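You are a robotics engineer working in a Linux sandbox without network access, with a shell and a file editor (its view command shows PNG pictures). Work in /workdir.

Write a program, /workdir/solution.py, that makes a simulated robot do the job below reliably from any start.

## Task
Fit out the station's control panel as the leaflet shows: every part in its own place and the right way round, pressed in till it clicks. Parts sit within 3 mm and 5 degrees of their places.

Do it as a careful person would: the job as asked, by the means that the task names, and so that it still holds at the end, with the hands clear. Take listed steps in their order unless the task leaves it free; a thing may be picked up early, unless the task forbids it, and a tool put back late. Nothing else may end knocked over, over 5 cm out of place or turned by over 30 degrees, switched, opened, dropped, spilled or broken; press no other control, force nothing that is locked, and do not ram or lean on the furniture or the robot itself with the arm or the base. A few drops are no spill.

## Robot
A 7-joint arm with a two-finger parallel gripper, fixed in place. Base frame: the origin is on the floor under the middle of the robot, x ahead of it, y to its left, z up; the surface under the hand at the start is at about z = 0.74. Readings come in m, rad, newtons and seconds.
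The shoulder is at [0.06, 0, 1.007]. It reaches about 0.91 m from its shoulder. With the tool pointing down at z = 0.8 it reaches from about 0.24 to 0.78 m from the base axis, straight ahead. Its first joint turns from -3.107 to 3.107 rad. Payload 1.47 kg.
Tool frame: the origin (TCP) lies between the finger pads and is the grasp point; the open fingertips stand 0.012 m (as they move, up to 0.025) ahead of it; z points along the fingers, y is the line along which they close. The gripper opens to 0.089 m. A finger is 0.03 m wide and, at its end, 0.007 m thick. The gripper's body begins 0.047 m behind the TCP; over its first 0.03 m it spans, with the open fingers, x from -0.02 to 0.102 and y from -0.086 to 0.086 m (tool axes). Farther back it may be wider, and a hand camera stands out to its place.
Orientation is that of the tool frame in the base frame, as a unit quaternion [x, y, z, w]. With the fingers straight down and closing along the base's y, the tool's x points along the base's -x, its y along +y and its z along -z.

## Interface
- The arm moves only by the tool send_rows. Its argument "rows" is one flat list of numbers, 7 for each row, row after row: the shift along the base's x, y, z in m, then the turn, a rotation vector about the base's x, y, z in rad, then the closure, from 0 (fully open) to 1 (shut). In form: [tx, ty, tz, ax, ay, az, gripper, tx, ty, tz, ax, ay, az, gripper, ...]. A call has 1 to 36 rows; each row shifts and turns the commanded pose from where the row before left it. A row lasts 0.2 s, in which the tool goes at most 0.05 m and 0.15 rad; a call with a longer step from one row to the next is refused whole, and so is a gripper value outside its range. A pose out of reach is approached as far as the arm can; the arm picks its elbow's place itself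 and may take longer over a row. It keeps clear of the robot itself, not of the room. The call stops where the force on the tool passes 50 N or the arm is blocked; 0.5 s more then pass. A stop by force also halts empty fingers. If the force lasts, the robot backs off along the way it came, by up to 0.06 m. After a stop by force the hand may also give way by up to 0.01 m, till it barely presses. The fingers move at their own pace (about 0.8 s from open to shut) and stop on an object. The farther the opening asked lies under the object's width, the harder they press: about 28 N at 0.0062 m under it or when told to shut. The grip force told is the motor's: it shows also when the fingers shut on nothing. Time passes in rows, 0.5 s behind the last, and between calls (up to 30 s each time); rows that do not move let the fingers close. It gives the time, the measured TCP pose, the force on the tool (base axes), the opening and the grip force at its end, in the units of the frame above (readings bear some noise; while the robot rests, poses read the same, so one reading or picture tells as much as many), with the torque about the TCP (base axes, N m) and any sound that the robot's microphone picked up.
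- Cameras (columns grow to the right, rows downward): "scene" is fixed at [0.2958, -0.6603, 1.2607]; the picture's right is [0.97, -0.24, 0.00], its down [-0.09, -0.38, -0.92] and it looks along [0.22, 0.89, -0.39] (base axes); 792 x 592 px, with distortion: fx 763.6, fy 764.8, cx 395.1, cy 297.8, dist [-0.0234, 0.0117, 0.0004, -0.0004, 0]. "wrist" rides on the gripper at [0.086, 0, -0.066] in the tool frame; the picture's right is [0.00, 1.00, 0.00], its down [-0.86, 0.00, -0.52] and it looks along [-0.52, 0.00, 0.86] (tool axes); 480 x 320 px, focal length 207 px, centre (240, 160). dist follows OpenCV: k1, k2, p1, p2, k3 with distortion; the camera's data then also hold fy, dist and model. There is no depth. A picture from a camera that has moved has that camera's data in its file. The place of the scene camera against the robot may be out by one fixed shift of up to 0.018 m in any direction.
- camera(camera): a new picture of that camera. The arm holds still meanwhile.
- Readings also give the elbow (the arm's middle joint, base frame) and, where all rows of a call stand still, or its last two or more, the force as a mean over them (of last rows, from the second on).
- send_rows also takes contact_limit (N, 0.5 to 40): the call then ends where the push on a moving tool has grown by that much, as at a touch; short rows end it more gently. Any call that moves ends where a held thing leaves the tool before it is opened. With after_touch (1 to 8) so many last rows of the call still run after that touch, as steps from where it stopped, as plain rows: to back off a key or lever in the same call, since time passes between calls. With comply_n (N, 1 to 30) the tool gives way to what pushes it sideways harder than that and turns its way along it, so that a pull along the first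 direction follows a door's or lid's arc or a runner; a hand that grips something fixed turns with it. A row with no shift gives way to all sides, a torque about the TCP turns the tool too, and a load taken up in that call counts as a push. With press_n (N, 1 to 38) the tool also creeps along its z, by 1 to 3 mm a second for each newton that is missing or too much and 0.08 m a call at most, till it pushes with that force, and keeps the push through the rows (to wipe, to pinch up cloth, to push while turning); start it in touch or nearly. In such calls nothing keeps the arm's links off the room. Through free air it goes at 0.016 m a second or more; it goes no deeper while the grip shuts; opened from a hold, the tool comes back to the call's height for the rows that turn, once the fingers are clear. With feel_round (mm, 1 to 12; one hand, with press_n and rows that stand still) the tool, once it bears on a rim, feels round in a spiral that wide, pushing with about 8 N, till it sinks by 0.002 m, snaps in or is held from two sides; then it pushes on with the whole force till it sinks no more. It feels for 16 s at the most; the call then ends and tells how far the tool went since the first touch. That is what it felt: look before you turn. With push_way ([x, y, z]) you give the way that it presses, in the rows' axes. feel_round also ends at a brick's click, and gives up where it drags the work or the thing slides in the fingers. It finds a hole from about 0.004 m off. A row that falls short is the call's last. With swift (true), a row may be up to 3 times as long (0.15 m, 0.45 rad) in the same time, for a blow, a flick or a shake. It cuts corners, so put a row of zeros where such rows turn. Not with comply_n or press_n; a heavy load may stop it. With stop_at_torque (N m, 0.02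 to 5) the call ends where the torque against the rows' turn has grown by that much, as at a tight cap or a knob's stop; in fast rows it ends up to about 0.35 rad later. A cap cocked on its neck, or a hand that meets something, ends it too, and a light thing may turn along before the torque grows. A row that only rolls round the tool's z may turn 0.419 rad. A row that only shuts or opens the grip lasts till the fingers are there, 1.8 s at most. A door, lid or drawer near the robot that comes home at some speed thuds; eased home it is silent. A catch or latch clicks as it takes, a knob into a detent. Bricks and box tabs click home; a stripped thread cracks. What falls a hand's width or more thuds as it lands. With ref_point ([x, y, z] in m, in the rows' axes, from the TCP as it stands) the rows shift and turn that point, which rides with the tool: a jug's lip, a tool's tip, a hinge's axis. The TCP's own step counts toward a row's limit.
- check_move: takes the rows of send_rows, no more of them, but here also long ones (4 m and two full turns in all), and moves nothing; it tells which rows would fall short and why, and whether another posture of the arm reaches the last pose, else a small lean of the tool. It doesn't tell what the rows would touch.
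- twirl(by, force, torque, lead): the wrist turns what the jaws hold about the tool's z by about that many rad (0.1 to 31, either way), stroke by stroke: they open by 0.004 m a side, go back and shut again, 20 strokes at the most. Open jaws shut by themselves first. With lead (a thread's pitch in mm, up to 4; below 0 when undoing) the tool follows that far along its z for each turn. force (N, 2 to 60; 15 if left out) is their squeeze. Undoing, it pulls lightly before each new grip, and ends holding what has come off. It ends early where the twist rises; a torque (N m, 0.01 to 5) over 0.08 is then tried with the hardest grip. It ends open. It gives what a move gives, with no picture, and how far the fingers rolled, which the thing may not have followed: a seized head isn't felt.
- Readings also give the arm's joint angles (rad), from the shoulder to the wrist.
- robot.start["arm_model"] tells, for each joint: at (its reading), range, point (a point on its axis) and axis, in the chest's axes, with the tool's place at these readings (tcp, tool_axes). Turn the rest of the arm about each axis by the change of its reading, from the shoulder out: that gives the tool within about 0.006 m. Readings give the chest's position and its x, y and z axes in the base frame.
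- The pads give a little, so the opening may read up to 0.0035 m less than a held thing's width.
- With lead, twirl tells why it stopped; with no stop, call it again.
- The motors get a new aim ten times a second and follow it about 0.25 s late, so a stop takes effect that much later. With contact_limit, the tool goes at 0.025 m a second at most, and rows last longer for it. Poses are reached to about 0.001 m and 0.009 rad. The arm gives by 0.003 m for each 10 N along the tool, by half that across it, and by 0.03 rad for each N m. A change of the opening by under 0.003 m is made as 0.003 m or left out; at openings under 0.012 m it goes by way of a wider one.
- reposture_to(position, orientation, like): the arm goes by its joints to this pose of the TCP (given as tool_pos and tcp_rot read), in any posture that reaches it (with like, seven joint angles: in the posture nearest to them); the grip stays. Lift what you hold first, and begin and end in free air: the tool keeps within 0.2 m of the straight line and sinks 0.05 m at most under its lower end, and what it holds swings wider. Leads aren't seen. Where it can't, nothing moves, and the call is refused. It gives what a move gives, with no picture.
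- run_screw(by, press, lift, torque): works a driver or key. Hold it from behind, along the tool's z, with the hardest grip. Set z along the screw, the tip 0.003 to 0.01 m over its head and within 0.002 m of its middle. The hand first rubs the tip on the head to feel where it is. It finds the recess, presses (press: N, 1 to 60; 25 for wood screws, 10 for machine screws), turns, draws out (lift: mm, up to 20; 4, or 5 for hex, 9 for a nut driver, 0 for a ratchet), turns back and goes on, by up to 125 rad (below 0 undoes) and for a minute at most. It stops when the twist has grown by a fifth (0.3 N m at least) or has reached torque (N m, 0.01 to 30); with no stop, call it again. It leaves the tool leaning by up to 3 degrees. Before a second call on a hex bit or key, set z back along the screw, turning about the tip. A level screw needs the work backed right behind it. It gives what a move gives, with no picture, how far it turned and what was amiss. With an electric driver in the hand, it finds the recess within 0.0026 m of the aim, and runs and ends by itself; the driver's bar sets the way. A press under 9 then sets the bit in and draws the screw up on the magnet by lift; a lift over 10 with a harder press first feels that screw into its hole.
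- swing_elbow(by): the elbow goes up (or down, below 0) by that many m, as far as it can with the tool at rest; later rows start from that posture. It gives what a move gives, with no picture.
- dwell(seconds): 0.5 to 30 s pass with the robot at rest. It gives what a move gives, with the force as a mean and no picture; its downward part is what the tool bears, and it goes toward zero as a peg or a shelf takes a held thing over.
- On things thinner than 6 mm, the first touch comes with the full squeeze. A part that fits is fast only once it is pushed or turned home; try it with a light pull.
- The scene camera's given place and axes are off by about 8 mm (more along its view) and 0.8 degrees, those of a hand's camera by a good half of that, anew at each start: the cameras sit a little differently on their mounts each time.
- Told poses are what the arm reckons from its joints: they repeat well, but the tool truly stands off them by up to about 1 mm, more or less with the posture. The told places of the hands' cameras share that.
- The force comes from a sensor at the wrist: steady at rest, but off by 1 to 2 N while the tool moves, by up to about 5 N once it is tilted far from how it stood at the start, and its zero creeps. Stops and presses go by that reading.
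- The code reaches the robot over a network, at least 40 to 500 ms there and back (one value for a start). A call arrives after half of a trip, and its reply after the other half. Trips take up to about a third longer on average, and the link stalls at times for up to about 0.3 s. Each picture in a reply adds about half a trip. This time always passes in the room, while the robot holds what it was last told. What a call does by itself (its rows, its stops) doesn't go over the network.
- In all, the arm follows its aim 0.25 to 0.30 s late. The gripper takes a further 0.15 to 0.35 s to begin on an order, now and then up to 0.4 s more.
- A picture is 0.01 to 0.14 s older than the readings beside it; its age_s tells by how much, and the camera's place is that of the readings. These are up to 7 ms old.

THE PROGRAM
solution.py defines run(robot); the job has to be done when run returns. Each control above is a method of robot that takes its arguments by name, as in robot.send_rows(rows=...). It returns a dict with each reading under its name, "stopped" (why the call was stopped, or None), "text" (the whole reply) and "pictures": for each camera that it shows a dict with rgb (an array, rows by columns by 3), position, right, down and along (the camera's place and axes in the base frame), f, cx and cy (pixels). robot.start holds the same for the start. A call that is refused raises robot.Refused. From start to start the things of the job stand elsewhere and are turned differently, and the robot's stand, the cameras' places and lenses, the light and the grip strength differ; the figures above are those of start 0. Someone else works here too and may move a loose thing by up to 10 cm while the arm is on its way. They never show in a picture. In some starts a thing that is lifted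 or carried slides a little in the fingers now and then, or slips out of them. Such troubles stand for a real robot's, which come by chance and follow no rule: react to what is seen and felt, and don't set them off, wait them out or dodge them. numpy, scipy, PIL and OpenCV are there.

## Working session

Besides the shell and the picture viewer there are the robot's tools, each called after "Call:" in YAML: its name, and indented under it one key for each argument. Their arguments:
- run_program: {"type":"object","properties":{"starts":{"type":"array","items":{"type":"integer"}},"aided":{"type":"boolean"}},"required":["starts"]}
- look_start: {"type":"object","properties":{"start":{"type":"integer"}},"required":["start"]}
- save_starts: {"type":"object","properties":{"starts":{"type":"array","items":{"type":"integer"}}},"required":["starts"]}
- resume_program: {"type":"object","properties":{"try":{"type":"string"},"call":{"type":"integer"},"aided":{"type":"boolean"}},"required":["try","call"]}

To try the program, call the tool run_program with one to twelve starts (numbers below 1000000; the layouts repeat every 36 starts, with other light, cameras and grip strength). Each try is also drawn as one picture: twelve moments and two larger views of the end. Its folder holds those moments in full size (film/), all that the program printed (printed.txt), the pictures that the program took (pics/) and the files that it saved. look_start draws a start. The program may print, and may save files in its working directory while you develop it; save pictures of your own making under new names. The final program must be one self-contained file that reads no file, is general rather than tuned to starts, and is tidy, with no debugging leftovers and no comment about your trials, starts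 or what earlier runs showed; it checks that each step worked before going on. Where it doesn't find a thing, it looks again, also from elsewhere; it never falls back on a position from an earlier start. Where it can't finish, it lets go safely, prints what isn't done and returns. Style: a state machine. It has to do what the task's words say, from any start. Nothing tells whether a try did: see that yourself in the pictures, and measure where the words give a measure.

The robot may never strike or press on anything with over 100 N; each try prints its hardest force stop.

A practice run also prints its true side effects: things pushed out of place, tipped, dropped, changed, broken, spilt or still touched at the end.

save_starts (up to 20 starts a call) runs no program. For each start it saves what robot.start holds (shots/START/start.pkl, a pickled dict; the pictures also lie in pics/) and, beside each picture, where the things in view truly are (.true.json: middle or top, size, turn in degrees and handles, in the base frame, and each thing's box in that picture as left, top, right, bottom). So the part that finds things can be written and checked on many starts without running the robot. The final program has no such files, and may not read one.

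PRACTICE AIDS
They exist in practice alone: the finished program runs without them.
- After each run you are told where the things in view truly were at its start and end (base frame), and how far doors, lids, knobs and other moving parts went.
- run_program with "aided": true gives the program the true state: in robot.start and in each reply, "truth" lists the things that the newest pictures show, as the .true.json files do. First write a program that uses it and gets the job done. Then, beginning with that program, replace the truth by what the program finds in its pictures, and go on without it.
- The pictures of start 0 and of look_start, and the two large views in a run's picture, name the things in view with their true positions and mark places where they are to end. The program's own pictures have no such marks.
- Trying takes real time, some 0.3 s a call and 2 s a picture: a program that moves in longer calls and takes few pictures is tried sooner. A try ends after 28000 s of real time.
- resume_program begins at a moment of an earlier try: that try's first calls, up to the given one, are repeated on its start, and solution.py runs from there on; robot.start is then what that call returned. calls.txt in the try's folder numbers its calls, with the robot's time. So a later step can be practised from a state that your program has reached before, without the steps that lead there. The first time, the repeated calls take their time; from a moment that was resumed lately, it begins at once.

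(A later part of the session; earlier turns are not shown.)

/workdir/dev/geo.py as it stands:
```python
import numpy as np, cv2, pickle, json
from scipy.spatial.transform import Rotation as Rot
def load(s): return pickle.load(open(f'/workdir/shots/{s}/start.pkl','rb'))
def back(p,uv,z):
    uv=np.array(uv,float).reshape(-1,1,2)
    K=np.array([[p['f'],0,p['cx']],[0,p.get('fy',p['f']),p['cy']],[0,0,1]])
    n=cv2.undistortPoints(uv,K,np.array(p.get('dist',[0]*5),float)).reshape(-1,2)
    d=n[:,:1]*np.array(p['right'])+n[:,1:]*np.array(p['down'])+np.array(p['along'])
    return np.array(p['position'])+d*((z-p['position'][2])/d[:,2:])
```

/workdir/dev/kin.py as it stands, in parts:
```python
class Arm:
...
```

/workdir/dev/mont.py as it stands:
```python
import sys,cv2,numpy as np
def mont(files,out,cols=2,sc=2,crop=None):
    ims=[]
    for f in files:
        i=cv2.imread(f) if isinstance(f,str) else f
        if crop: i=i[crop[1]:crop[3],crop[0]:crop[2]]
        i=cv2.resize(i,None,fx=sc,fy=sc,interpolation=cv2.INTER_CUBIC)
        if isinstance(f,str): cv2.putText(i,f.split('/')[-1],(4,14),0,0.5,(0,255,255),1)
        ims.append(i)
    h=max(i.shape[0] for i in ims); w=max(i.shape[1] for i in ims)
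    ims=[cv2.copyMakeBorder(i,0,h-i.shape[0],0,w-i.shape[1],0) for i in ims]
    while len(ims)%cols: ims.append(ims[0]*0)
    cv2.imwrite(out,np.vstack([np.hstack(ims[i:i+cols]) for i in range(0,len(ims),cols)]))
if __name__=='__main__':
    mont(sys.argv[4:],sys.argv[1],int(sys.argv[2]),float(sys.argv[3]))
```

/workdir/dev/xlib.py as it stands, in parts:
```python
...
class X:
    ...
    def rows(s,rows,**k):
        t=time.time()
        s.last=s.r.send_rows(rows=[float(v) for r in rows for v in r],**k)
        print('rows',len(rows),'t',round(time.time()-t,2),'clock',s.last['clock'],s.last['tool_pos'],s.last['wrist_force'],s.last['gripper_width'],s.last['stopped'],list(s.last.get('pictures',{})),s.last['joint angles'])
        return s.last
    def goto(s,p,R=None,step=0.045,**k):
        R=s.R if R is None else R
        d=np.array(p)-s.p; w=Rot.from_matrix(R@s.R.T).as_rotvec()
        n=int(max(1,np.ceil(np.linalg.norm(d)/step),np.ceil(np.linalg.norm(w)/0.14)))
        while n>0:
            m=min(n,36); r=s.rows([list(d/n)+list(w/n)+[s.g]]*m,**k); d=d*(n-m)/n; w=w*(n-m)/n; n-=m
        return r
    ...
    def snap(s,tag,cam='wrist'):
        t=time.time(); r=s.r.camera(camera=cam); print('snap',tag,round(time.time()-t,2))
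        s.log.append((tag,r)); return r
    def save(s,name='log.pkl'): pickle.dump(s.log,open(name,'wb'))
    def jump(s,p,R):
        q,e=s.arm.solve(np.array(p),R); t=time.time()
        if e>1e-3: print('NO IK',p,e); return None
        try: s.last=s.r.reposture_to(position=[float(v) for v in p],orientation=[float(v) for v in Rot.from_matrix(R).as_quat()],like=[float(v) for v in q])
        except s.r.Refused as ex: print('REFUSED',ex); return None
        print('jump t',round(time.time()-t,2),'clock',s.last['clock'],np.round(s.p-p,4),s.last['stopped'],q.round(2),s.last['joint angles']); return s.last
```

Call:
run_program:
  starts: [0]
  aided: true

```text
start 0: the program ran to its end; ended at 28 s after 34 calls; force stops 0; side effects: none; picture: runs/006_start0/film.png
truly, at the start (base frame, m): power module middle [0.377, 0.52, 0.761], turned 92.0 degrees; processor module middle [0.146, 0.579, 0.761], turned 25.0 degrees; input module middle [0.307, 0.68, 0.754], turned 144.0 degrees; output module middle [0.195, 0.381, 0.754], turned -105.0 degrees; analogue module middle [0.297, 0.26, 0.754], turned -47.0 degrees; end module middle [0.259, 0.487, 0.752], turned 105.0 degrees; orange terminal block middle [0.507, 0.122, 0.748], turned -124.0 degrees; green terminal block middle [0.711, -0.037, 0.748], turned 98.0 degrees; red terminal block middle [0.673, 0.151, 0.748], turned -92.0 degrees; blue terminal block middle [0.468, 0.084, 0.748], turned 8.0 degrees; memory card middle [0.421, 0.138, 0.76], turned -45.0 degrees; plug-in relay middle [0.374, 0.199, 0.751], turned 166.0 degrees; plug-in relay middle [0.488, -0.004, 0.751], turned -73.0 degrees; plug-in relay middle [0.648, 0.004, 0.751], turned -76.0 degrees; plug-in relay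 middle [0.443, 0.17, 0.751], turned 128.0 degrees; purple fuse carrier middle [0.563, 0.166, 0.747], turned -177.0 degrees
truly, at the end (base frame, m): power module middle [0.377, 0.52, 0.761], turned 92.0 degrees; processor module middle [0.146, 0.579, 0.761], turned 25.0 degrees; input module middle [0.307, 0.68, 0.754], turned 144.0 degrees; output module middle [0.195, 0.381, 0.754], turned -105.0 degrees; analogue module middle [0.297, 0.26, 0.754], turned -47.0 degrees; end module middle [0.259, 0.487, 0.752], turned 105.0 degrees; orange terminal block middle [0.507, 0.122, 0.748], turned -124.0 degrees; green terminal block middle [0.711, -0.037, 0.748], turned 98.0 degrees; red terminal block middle [0.673, 0.151, 0.748], turned -92.0 degrees; memory card middle [0.421, 0.138, 0.76], turned -45.0 degrees; plug-in relay middle [0.374, 0.199, 0.751], turned 166.0 degrees; plug-in relay middle [0.488, -0.004, 0.751], turned -73.0 degrees; plug-in relay middle [0.648, 0.004, 0.751], turned -76.0 degrees; plug-in relay middle [0.443, 0.17, 0.751], turned 128.0 degrees; purple fuse carrier middle [0.563, 0.166, 0.747], turned -177.0 degrees; yellow fuse carrier middle [0.726, 0.062, 0.747], turned -146.0 degrees
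dule', 'centre': [0.377, 0.52, 0.761], 'size': [0.042, 0.05, 0.062], 'yaw': 92.0, 'tilt': 90, 'foot_top_z': [0.74, 0.782]}
jump t 1.73 clock 3.8 [0.0007 0.0005 0.0003] None [-0.79 -0.1  -0.    2.01 -0.4   1.05 -1.95] [-0.709, -0.103, -0.077, 2.009, -0.405, 1.052, -1.943]
rows 1 t 0.46 clock 5.5 [0.361, -0.3998, 1.0485] [0.0, -0.1, 0.4] 0.0888 None [] [-0.709, -0.103, -0.077, 2.009, -0.405, 1.052, -1.943]
snap ('gx', 0) 1.09
snap ('gx', 0) 0.36
rows 1 t 0.4 clock 7.4 [0.3609, -0.4009, 1.0484] [-0.2, 0.0, 0.3] 0.0668 None [] [-0.71, -0.101, -0.079, 2.007, -0.403, 1.051, -1.944]
snap ('gx', 0.25) 0.8
snap ('gx', 0.25) 0.34
rows 1 t 0.57 clock 9.3 [0.3609, -0.4009, 1.0484] [-0.3, 0.0, 0.4] 0.044 None [] [-0.71, -0.101, -0.079, 2.007, -0.403, 1.051, -1.944]
snap ('gx', 0.5) 0.85
snap ('gx', 0.5) 0.31
rows 1 t 0.74 clock 10.9 [0.3609, -0.4009, 1.0484] [-0.3, 0.0, 0.2] 0.022 None [] [-0.71, -0.101, -0.079, 2.007, -0.403, 1.051, -1.944]
snap ('gx', 0.75) 0.82
snap ('gx', 0.75) 0.34
rows 1 t 0.75 clock 12.6 [0.3608, -0.4009, 1.0484] [-0.3, 0.1, 0.3] 0.0 None [] [-0.71, -0.101, -0.079, 2.007, -0.403, 1.051, -1.944]
snap ('gx', 1) 0.86
snap ('gx', 1) 0.34
rows 1 t 0.52 clock 14.9 [0.3609, -0.4009, 1.0484] [-0.2, 0.0, 0.4] 0.0884 None [] [-0.71, -0.101, -0.079, 2.007, -0.403, 1.051, -1.944]
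jump t 0.75 clock 17.6 [ 0.0001 -0.      0.0002] None [-0.79 -0.1  -0.    2.01 -0.4   1.05 -0.38] [-0.752, -0.103, -0.037, 2.009, -0.401, 1.051, -0.374]
rows 1 t 0.48 clock 18.5 [0.3606, -0.4001, 1.0483] [-0.1, -0.2, 0.0] 0.0884 None [] [-0.752, -0.103, -0.037, 2.009, -0.401, 1.051, -0.375]
snap ('gy', 0) 1.08
snap ('gy', 0) 0.39
rows 1 t 0.75 clock 20.4 [0.3606, -0.4001, 1.0483] [-0.1, -0.2, 0.0] 0.0664 None [] [-0.752, -0.103, -0.037, 2.009, -0.401, 1.051, -0.375]
snap ('gy', 0.25) 0.9
snap ('gy', 0.25) 0.34
rows 1 t 0.66 clock 22.1 [0.3606, -0.4001, 1.0483] [-0.1, -0.2, 0.0] 0.0444 None [] [-0.752, -0.103, -0.037, 2.009, -0.401, 1.051, -0.375]
snap ('gy', 0.5) 0.84
snap ('gy', 0.5) 0.35
rows 1 t 0.37 clock 23.7 [0.3606, -0.4001, 1.0483] [0.0, -0.2, -0.1] 0.0224 None [] [-0.752, -0.103, -0.037, 2.009, -0.401, 1.051, -0.375]
snap ('gy', 0.75) 0.83
snap ('gy', 0.75) 0.34
rows 1 t 0.39 clock 25.4 [0.3606, -0.4001, 1.0482] [-0.1, -0.2, -0.1] 0.0 None [] [-0.752, -0.103, -0.037, 2.009, -0.401, 1.051, -0.375]
snap ('gy', 1) 0.83
snap ('gy', 1) 0.33
rows 1 t 0.99 clock 27.7 [0.3606, -0.4001, 1.0482] [-0.1, -0.1, 0.0] 0.0888 None [] [-0.752, -0.103, -0.037, 2.009, -0.401, 1.051, -0.375]
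```

```bash
cd /workdir; python3 - <<'E'
import pickle,cv2,numpy as np,sys
sys.path.insert(0,'dev')
from geo import *
from mont import mont
L=pickle.load(open('runs/006_start0/log.pkl','rb'))
ims=[]
for tag,r in L:
    if 'scene' in r['pictures'] and tag in (('gx',0),('gx',0.5),('gx',0.75),('gy',0.5)):
        p=r['pictures']['scene']; im=p['rgb'][...,::-1].copy(); im=(255*(im/255.)**0.6).astype(np.uint8)
        R=Rot.from_quat(r['tcp_rot']).as_matrix(); t=np.array(r['tool_pos'])
        K=np.array([[p['f'],0,p['cx']],[0,p['fy'],p['cy']],[0,0,1]]); C=np.array([p['right'],p['down'],p['along']])
        for a in np.arange(-0.12,0.121,0.02):
            for z in np.arange(-0.22,0.041,0.02):
                P=t+R@([0,a,z] if tag[0]=='gx' else [a,0,z])
                uv=cv2.projectPoints((C@(P-p['position']))[None],np.zeros(3),np.zeros(3),K,np.array(p['dist']))[0].ravel()
                cv2.circle(im,tuple(int(round(v)) for v in uv),3 if abs(a)+abs(z)<1e-6 else 1,(0,0,255),-1)
        ims.append(im)
mont(ims,'v/a.png',2,1.15)
E
```

```text
Traceback (most recent call last):
  File "<stdin>", line 10, in <module>
KeyError: 'tcp_rot'
```

View /workdir/v/a.png

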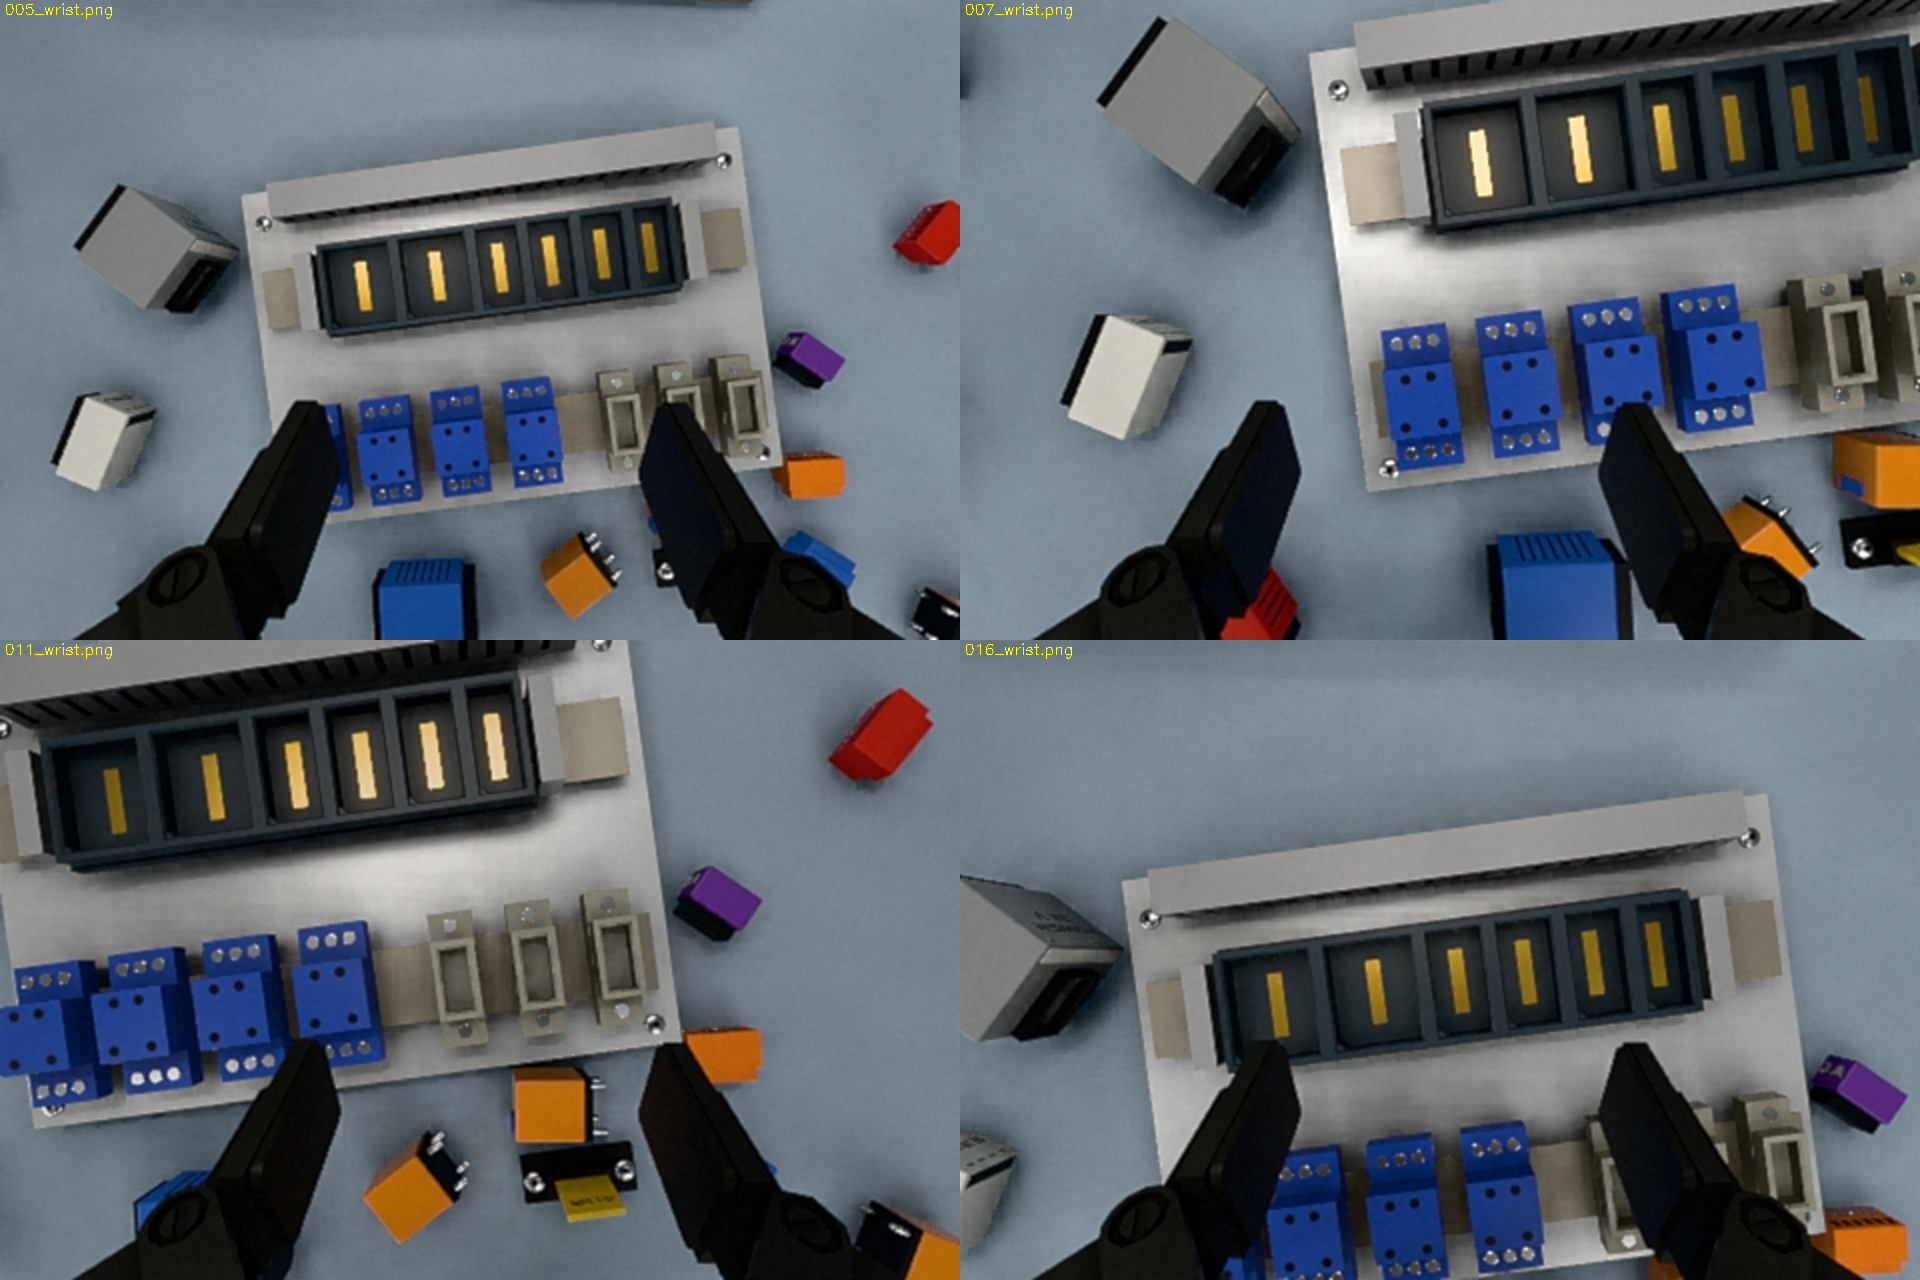

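```bash
cd /workdir; rm v/a.png; python3 - <<'E'
import pickle,cv2,numpy as np,sys
sys.path.insert(0,'dev')
from geo import *
from mont import mont
L=pickle.load(open('runs/006_start0/log.pkl','rb'))
print(L[0][1].keys(),L[0][1]['text'],L[1][1]['text'])
d=load(0); w=d['pictures']['wrist']; R0=Rot.from_quat(d['tcp_rot']).as_matrix()
CP=R0.T@(w['position']-d['tool_pos']); CR=R0.T@np.array([w['right'],w['down'],w['along']]).T
ims=[]
for i,(tag,r) in enumerate(L):
    if 'scene' in r['pictures'] and tag in (('gx',0),('gx',0.5),('gx',0.75),('gy',0.5)):
        p=r['pictures']['scene']; im=p['rgb'][...,::-1].copy(); im=(255*(im/255.)**0.6).astype(np.uint8)
        w=L[i+1][1]['pictures']['wrist']; R=np.array([w['right'],w['down'],w['along']]).T@CR.T; t=w['position']-R@CP
        K=np.array([[p['f'],0,p['cx']],[0,p['fy'],p['cy']],[0,0,1]]); C=np.array([p['right'],p['down'],p['along']])
        for a in np.arange(-0.12,0.121,0.02):
            for z in np.arange(-0.22,0.041,0.02):
                P=t+R@([0,a,z] if tag[0]=='gx' else [a,0,z])
                uv=cv2.projectPoints((C@(P-p['position']))[None],np.zeros(3),np.zeros(3),K,np.array(p['dist']))[0].ravel()
                cv2.circle(im,tuple(int(round(v)) for v in uv),3 if abs(a)+abs(z)<1e-6 else 1,(0,0,255),-1)
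        ims.append(im)
mont(ims,'v/a.png',2,1.15)
E
```

```text
dict_keys(['stopped', 'text', 'taken', 'truth', 'pictures']) taken taken
```

View /workdir/v/a.png

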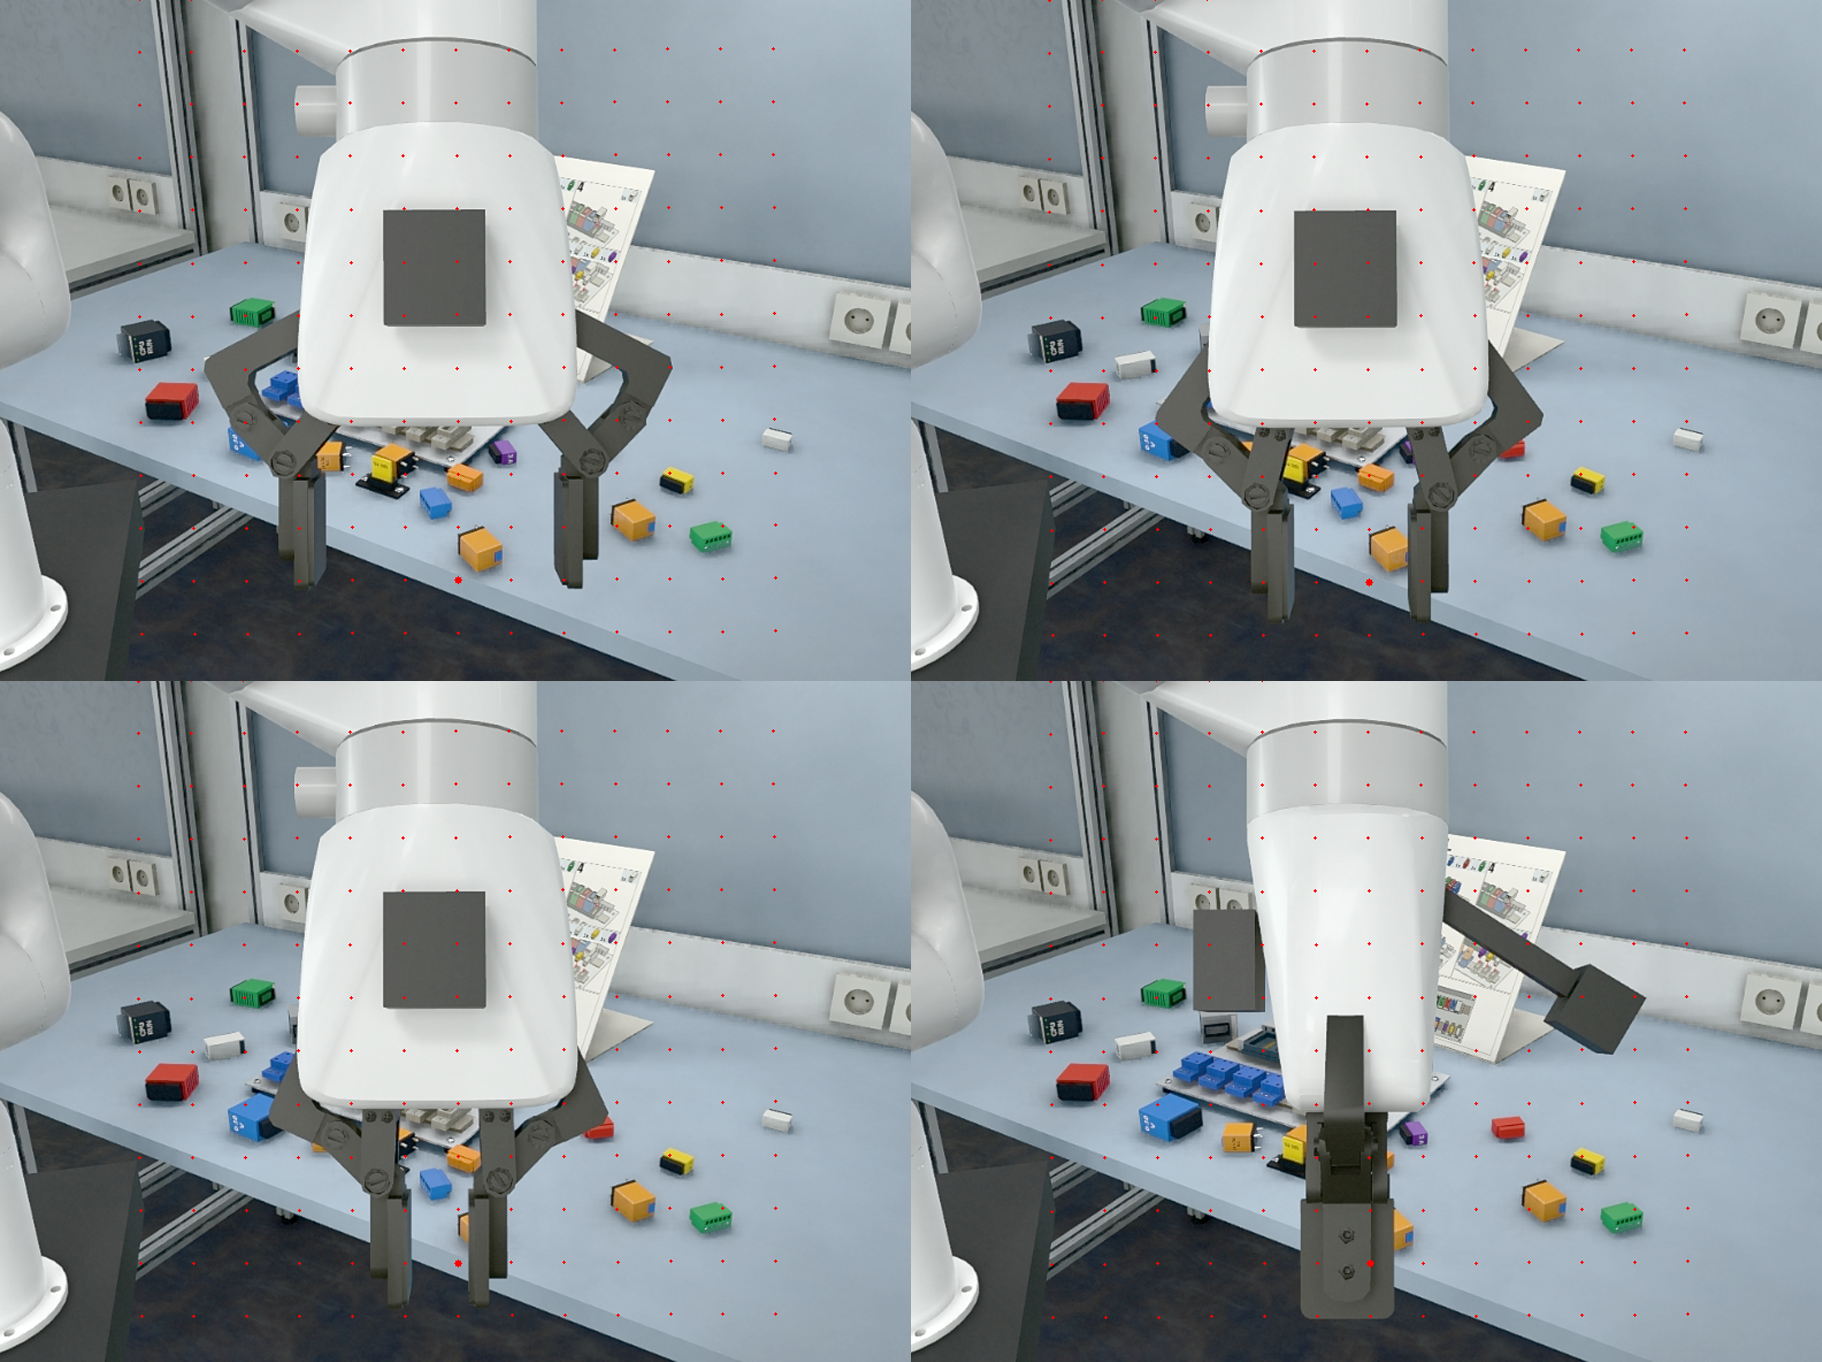

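```bash
cd /workdir; sed -i "s/s.log.append((tag,r)); return r/r['state']={k:v for k,v in s.last.items() if k not in ('pictures',)}; s.log.append((tag,r)); return r/" dev/xlib.py
cat >> dev/xlib.py <<'E'
_out=open('out.txt','w')
import builtins
def print(*a): builtins.print(*a,file=_out,flush=True)
def tip(w): return 0.012+np.sqrt(0.055**2-(0.035465-(0.0888-w)/2)**2)-0.042039
def down(a): return Rot.from_euler('z',a).as_matrix()@np.diag([1.,-1,-1])
E
cat > dev/e4.py <<'E'
def run(robot):
    x=X(robot); x.arm=Arm(robot.start); T=robot.start['truth']; sc=robot.start['pictures']['scene']
    al,rt,dn=[np.array(sc[k]) for k in ('along','right','down')]
    P=np.array(sc['position'])+al*0.2+dn*0.015
    for i in (0,1,3,5,8,12,15):
        t=T[i]; c=np.array(t['centre']); a=np.radians(t['yaw']); az=np.arctan2(c[1],c[0]-0.06)
        if np.cos(a-az)<0: a+=np.pi
        R=down(a); w=t['size'][1]
        x.g=1-(w+0.016)/0.0888
        z=t['foot_top_z'][1]-0.009+tip(w)
        x.jump([c[0],c[1],0.9],R); x.rows([[0]*6+[x.g]]); x.goto([c[0],c[1],0.82],R); x.snap((t['name'],'above'))
        x.goto([c[0],c[1],z],R,step=0.02); x.g=1; r=x.rows([[0]*6+[1]]); print(r['text'])
        x.goto([c[0],c[1],0.92],R); x.snap((t['name'],'hand'))
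        h=0.0245+t['size'][0]/2-0.009
        for k,(zz,xx) in enumerate(((dn,al),(dn,rt),(dn,-al),(dn,-rt),(-al,-dn))):
            Rr=Rot.from_matrix(np.array([xx,np.cross(zz,xx),zz]).T).as_matrix()
            if k==0: x.jump(P-zz*h+al*0.1,Rr)
            x.jump(P-zz*h+al*0.08,Rr); x.goto(P-zz*h,Rr); x.snap((t['name'],k),'scene'); x.goto(P-zz*h+al*0.08,Rr)
        x.jump([c[0],c[1],0.92],R); x.goto([c[0],c[1],z+0.015],R); r=x.goto([c[0],c[1],z-0.003],R,contact_limit=3); print(r['text'])
        x.g=1-(w+0.016)/0.0888; x.rows([[0]*6+[x.g]]); x.goto([c[0],c[1],0.92],R)
    x.save()
E
cat dev/xlib.py dev/kin.py dev/e4.py > solution.py
```

```text
(no output)
```

Call:
run_program:
  starts: [0]
  aided: true

```text
start 0: the program ran to its end; ended at 334 s after 238 calls; force stops 0; side effects: plc output terminal on the floor; plc end on the floor; picture: runs/007_start0/film.png
truly, at the start (base frame, m): power module middle [0.377, 0.52, 0.761], turned 92.0 degrees; processor module middle [0.146, 0.579, 0.761], turned 25.0 degrees; input module middle [0.307, 0.68, 0.754], turned 144.0 degrees; output module middle [0.195, 0.381, 0.754], turned -105.0 degrees; analogue module middle [0.297, 0.26, 0.754], turned -47.0 degrees; end module middle [0.259, 0.487, 0.752], turned 105.0 degrees; orange terminal block middle [0.507, 0.122, 0.748], turned -124.0 degrees; green terminal block middle [0.711, -0.037, 0.748], turned 98.0 degrees; red terminal block middle [0.673, 0.151, 0.748], turned -92.0 degrees; blue terminal block middle [0.468, 0.084, 0.748], turned 8.0 degrees; memory card middle [0.421, 0.138, 0.76], turned -45.0 degrees; plug-in relay middle [0.374, 0.199, 0.751], turned 166.0 degrees; plug-in relay middle [0.488, -0.004,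 0.751], turned -73.0 degrees; plug-in relay middle [0.648, 0.004, 0.751], turned -76.0 degrees; plug-in relay middle [0.443, 0.17, 0.751], turned 128.0 degrees; purple fuse carrier middle [0.563, 0.166, 0.747], turned -177.0 degrees
truly, at the end (base frame, m): power module middle [0.4, 0.17, 0.783], turned 63.0 degrees; processor module middle [0.145, 0.579, 0.761], turned 26.0 degrees; input module middle [0.307, 0.68, 0.754], turned 144.0 degrees; output module middle [0.195, 0.381, 0.754], turned -103.0 degrees; analogue module middle [0.297, 0.26, 0.754], turned -47.0 degrees; orange terminal block middle [0.507, 0.122, 0.748], turned -124.0 degrees; green terminal block middle [0.711, -0.037, 0.748], turned 98.0 degrees; blue terminal block middle [0.468, 0.084, 0.748], turned 8.0 degrees; memory card middle [0.419, 0.136, 0.76], turned -45.0 degrees; plug-in relay middle [0.375, 0.197, 0.751], turned -161.0 degrees; plug-in relay middle [0.489, -0.005, 0.751], turned -72.0 degrees; plug-in relay middle [0.648, 0.004, 0.751], turned -76.0 degrees; plug-in relay middle [0.449, 0.165, 0.751], turned 147.0 degrees; purple fuse carrier middle [0.562, 0.166, 0.747], turned -177.0 degrees; yellow fuse carrier middle [0.726, 0.062, 0.747], turned -146.0 degrees; white fuse carrier middle [0.886, 0.119, 0.747], turned 43.0 degrees
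```

```bash
cd /workdir; grep -v -E '^(snap|chest|elbow|joint|tcp_rot|wrist_torque|clock|tool_pos|wrist_force)' runs/007_start0/out.txt | cut -c1-130 | head -34; grep -n -i -E 'left|slip|thud|heard|sound' runs/007_start0/out.txt | cut -c1-260; python3 - <<'E'
import pickle,cv2,numpy as np,sys
sys.path.insert(0,'dev')
from mont import mont
L=pickle.load(open('runs/007_start0/log.pkl','rb'))
ims=[(255*(r['pictures']['scene']['rgb'][130:530,195:595,::-1]/255.)**0.7).astype(np.uint8) for t,r in L if 'scene' in r['pictures']]
mont(ims[:15],'v/a.png',5,1); mont(ims[15:],'v/b.png',5,1)
E
```

```text
jump t 1.67 clock 3.1 [ 0.      0.001  -0.0001] None [ 1.02  0.53  0.    1.52 -0.    1.1  -0.58] [1.031, 0.531, -0.009, 1.513, 0.0
rows 1 t 0.63 clock 4.4 [0.3768, 0.5204, 0.9] [0.1, -0.1, 0.3] 0.066 None [] [1.031, 0.527, -0.009, 1.518, 0.003, 1.094, -0.585]
rows 2 t 0.67 clock 5.6 [0.3775, 0.5196, 0.82] [-0.3, -0.1, 0.0] 0.066 None [] [1.021, 0.625, 0.003, 1.602, -0.003, 0.915, -0.581]
rows 2 t 0.57 clock 6.9 [0.3763, 0.5197, 0.7951] [0.0, 0.2, -0.1] 0.066 None [] [1.019, 0.663, 0.007, 1.616, -0.005, 0.862, -0.579
rows 1 t 1.04 clock 8.9 [0.3767, 0.5197, 0.7954] [-0.1, -0.2, 0.1] 0.05 None [] [1.016, 0.663, 0.009, 1.614, -0.003, 0.864, -0.583
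mean force: [-0.11, -0.1, 0.12]
gripper_width: 0.05
grasp_force: 28.0
rows 3 t 0.98 clock 10.4 [0.3769, 0.5203, 0.9203] [-0.1, -0.5, -0.5] 0.05 None [] [1.004, 0.515, 0.028, 1.475, -0.014, 1.157, -0.5
jump t 2.27 clock 13.9 [-0.0006 -0.0003  0.0004] None [-0.74 -0.11  0.    1.7  -0.36  1.37 -2.02] [-0.623, -0.112, -0.105, 1.695, 
jump t 0.91 clock 14.9 [-0.0003 -0.0004  0.    ] None [-0.77 -0.08  0.    1.64 -0.35  1.38 -2.07] [-0.637, -0.073, -0.129, 1.635, 
rows 2 t 0.68 clock 16.0 [0.3427, -0.4736, 1.2018] [0.2, 0.1, -0.7] 0.05 None [] [-0.707, 0.11, -0.211, 1.344, -0.293, 1.44, -2.24
rows 2 t 0.81 clock 17.3 [0.3589, -0.4016, 1.1701] [0.0, 0.1, -0.8] 0.05 None [] [-0.62, -0.082, -0.143, 1.648, -0.372, 1.379, -2.
jump t 1.92 clock 20.0 [-0.0002  0.0003  0.0002] None [-0.77 -0.08  0.    1.64 -0.35  1.38 -0.5 ] [-0.632, -0.077, -0.133, 1.637, 
rows 2 t 0.89 clock 21.3 [0.3423, -0.4738, 1.2011] [-0.1, -0.3, -0.3] 0.05 None [] [-0.705, 0.108, -0.215, 1.347, -0.291, 1.436, -
rows 2 t 0.79 clock 22.6 [0.3591, -0.4022, 1.1705] [-0.2, 0.2, -0.7] 0.05 None [] [-0.616, -0.079, -0.148, 1.639, -0.367, 1.384, -
jump t 1.91 clock 25.3 [0.0005 0.0001 0.    ] None [-0.77 -0.07  0.    1.64 -0.35  1.38  1.08] [-0.627, -0.077, -0.134, 1.641, -0.
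rows 2 t 0.77 clock 26.4 [0.3419, -0.4736, 1.2017] [-0.1, -0.1, -0.7] 0.05 None [] [-0.703, 0.106, -0.222, 1.347, -0.283, 1.436, 0
rows 2 t 1.06 clock 27.6 [0.3595, -0.4025, 1.1707] [-0.3, -0.1, -0.9] 0.05 None [] [-0.613, -0.079, -0.152, 1.641, -0.365, 1.379, 
jump t 2.46 clock 30.4 [-0.0001  0.0002  0.0001] None [-0.77 -0.07 -0.    1.64 -0.35  1.38  2.65] [-0.627, -0.082, -0.136, 1.646, 
rows 2 t 0.95 clock 31.5 [0.3421, -0.4742, 1.2022] [0.0, -0.3, -0.7] 0.05 None [] [-0.702, 0.117, -0.22, 1.33, -0.288, 1.45, 2.47]
rows 2 t 0.8 clock 32.8 [0.3597, -0.4018, 1.1701] [0.2, 0.0, -0.8] 0.05 None [] [-0.609, -0.084, -0.152, 1.649, -0.368, 1.374, 2.6
REFUSED it found no way there; nothing moved
rows 15 t 2.09 clock 36.7 [0.3468, -0.4541, 1.1538] [-0.3, -0.2, -0.9] 0.05 None [] [-0.496, 0.037, -0.096, 2.325, -2.091, 1.627, 
rows 2 t 1.0 clock 38.0 [0.364, -0.3843, 1.1221] [0.1, 0.4, -0.6] 0.05 None [] [-0.389, 0.058, 0.0, 2.409, -1.939, 1.803, 2.454]
REFUSED it found no way there; nothing moved
rows 22 t 2.26 clock 42.6 [0.3719, 0.1587, 0.9344] [-0.2, -0.2, -0.3] 0.05 None [] [1.234, 1.703, -1.955, 1.487, 0.796, 2.686, 3.0
rows 9 t 0.88 clock 43.5 [0.3721, 0.1597, 0.9341] [-0.2, 0.0, -0.3] 0.05 None [] [1.234, 1.703, -1.955, 1.484, 0.799, 2.688, 3.063
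gripper_width: 0.05
grasp_force: 27.5
out of reach, approached as far as the arm can: row 1 (row 1: the arm would meet the robot's body; short by 0.042 m and 0.122 rad)
rows 1 t 0.49 clock 44.8 [0.372, 0.1597, 0.9341] [-0.2, 0.0, 0.6] 0.0664 None [] [1.234, 1.703, -1.955, 1.484, 0.799, 2.688, 3.063
rows 9 t 0.5 clock 46.5 [0.3725, 0.1605, 0.9342] [-0.4, -0.3, 0.6] 0.0664 None [] [1.234, 1.702, -1.955, 1.48, 0.801, 2.691, 3.065
jump t 1.13 clock 50.6 [-0.0002  0.0001  0.0007] None [ 1.42  0.44 -0.    1.64  0.    1.05  0.99] [1.391, 0.443, 0.04, 1.644, -0.0
```

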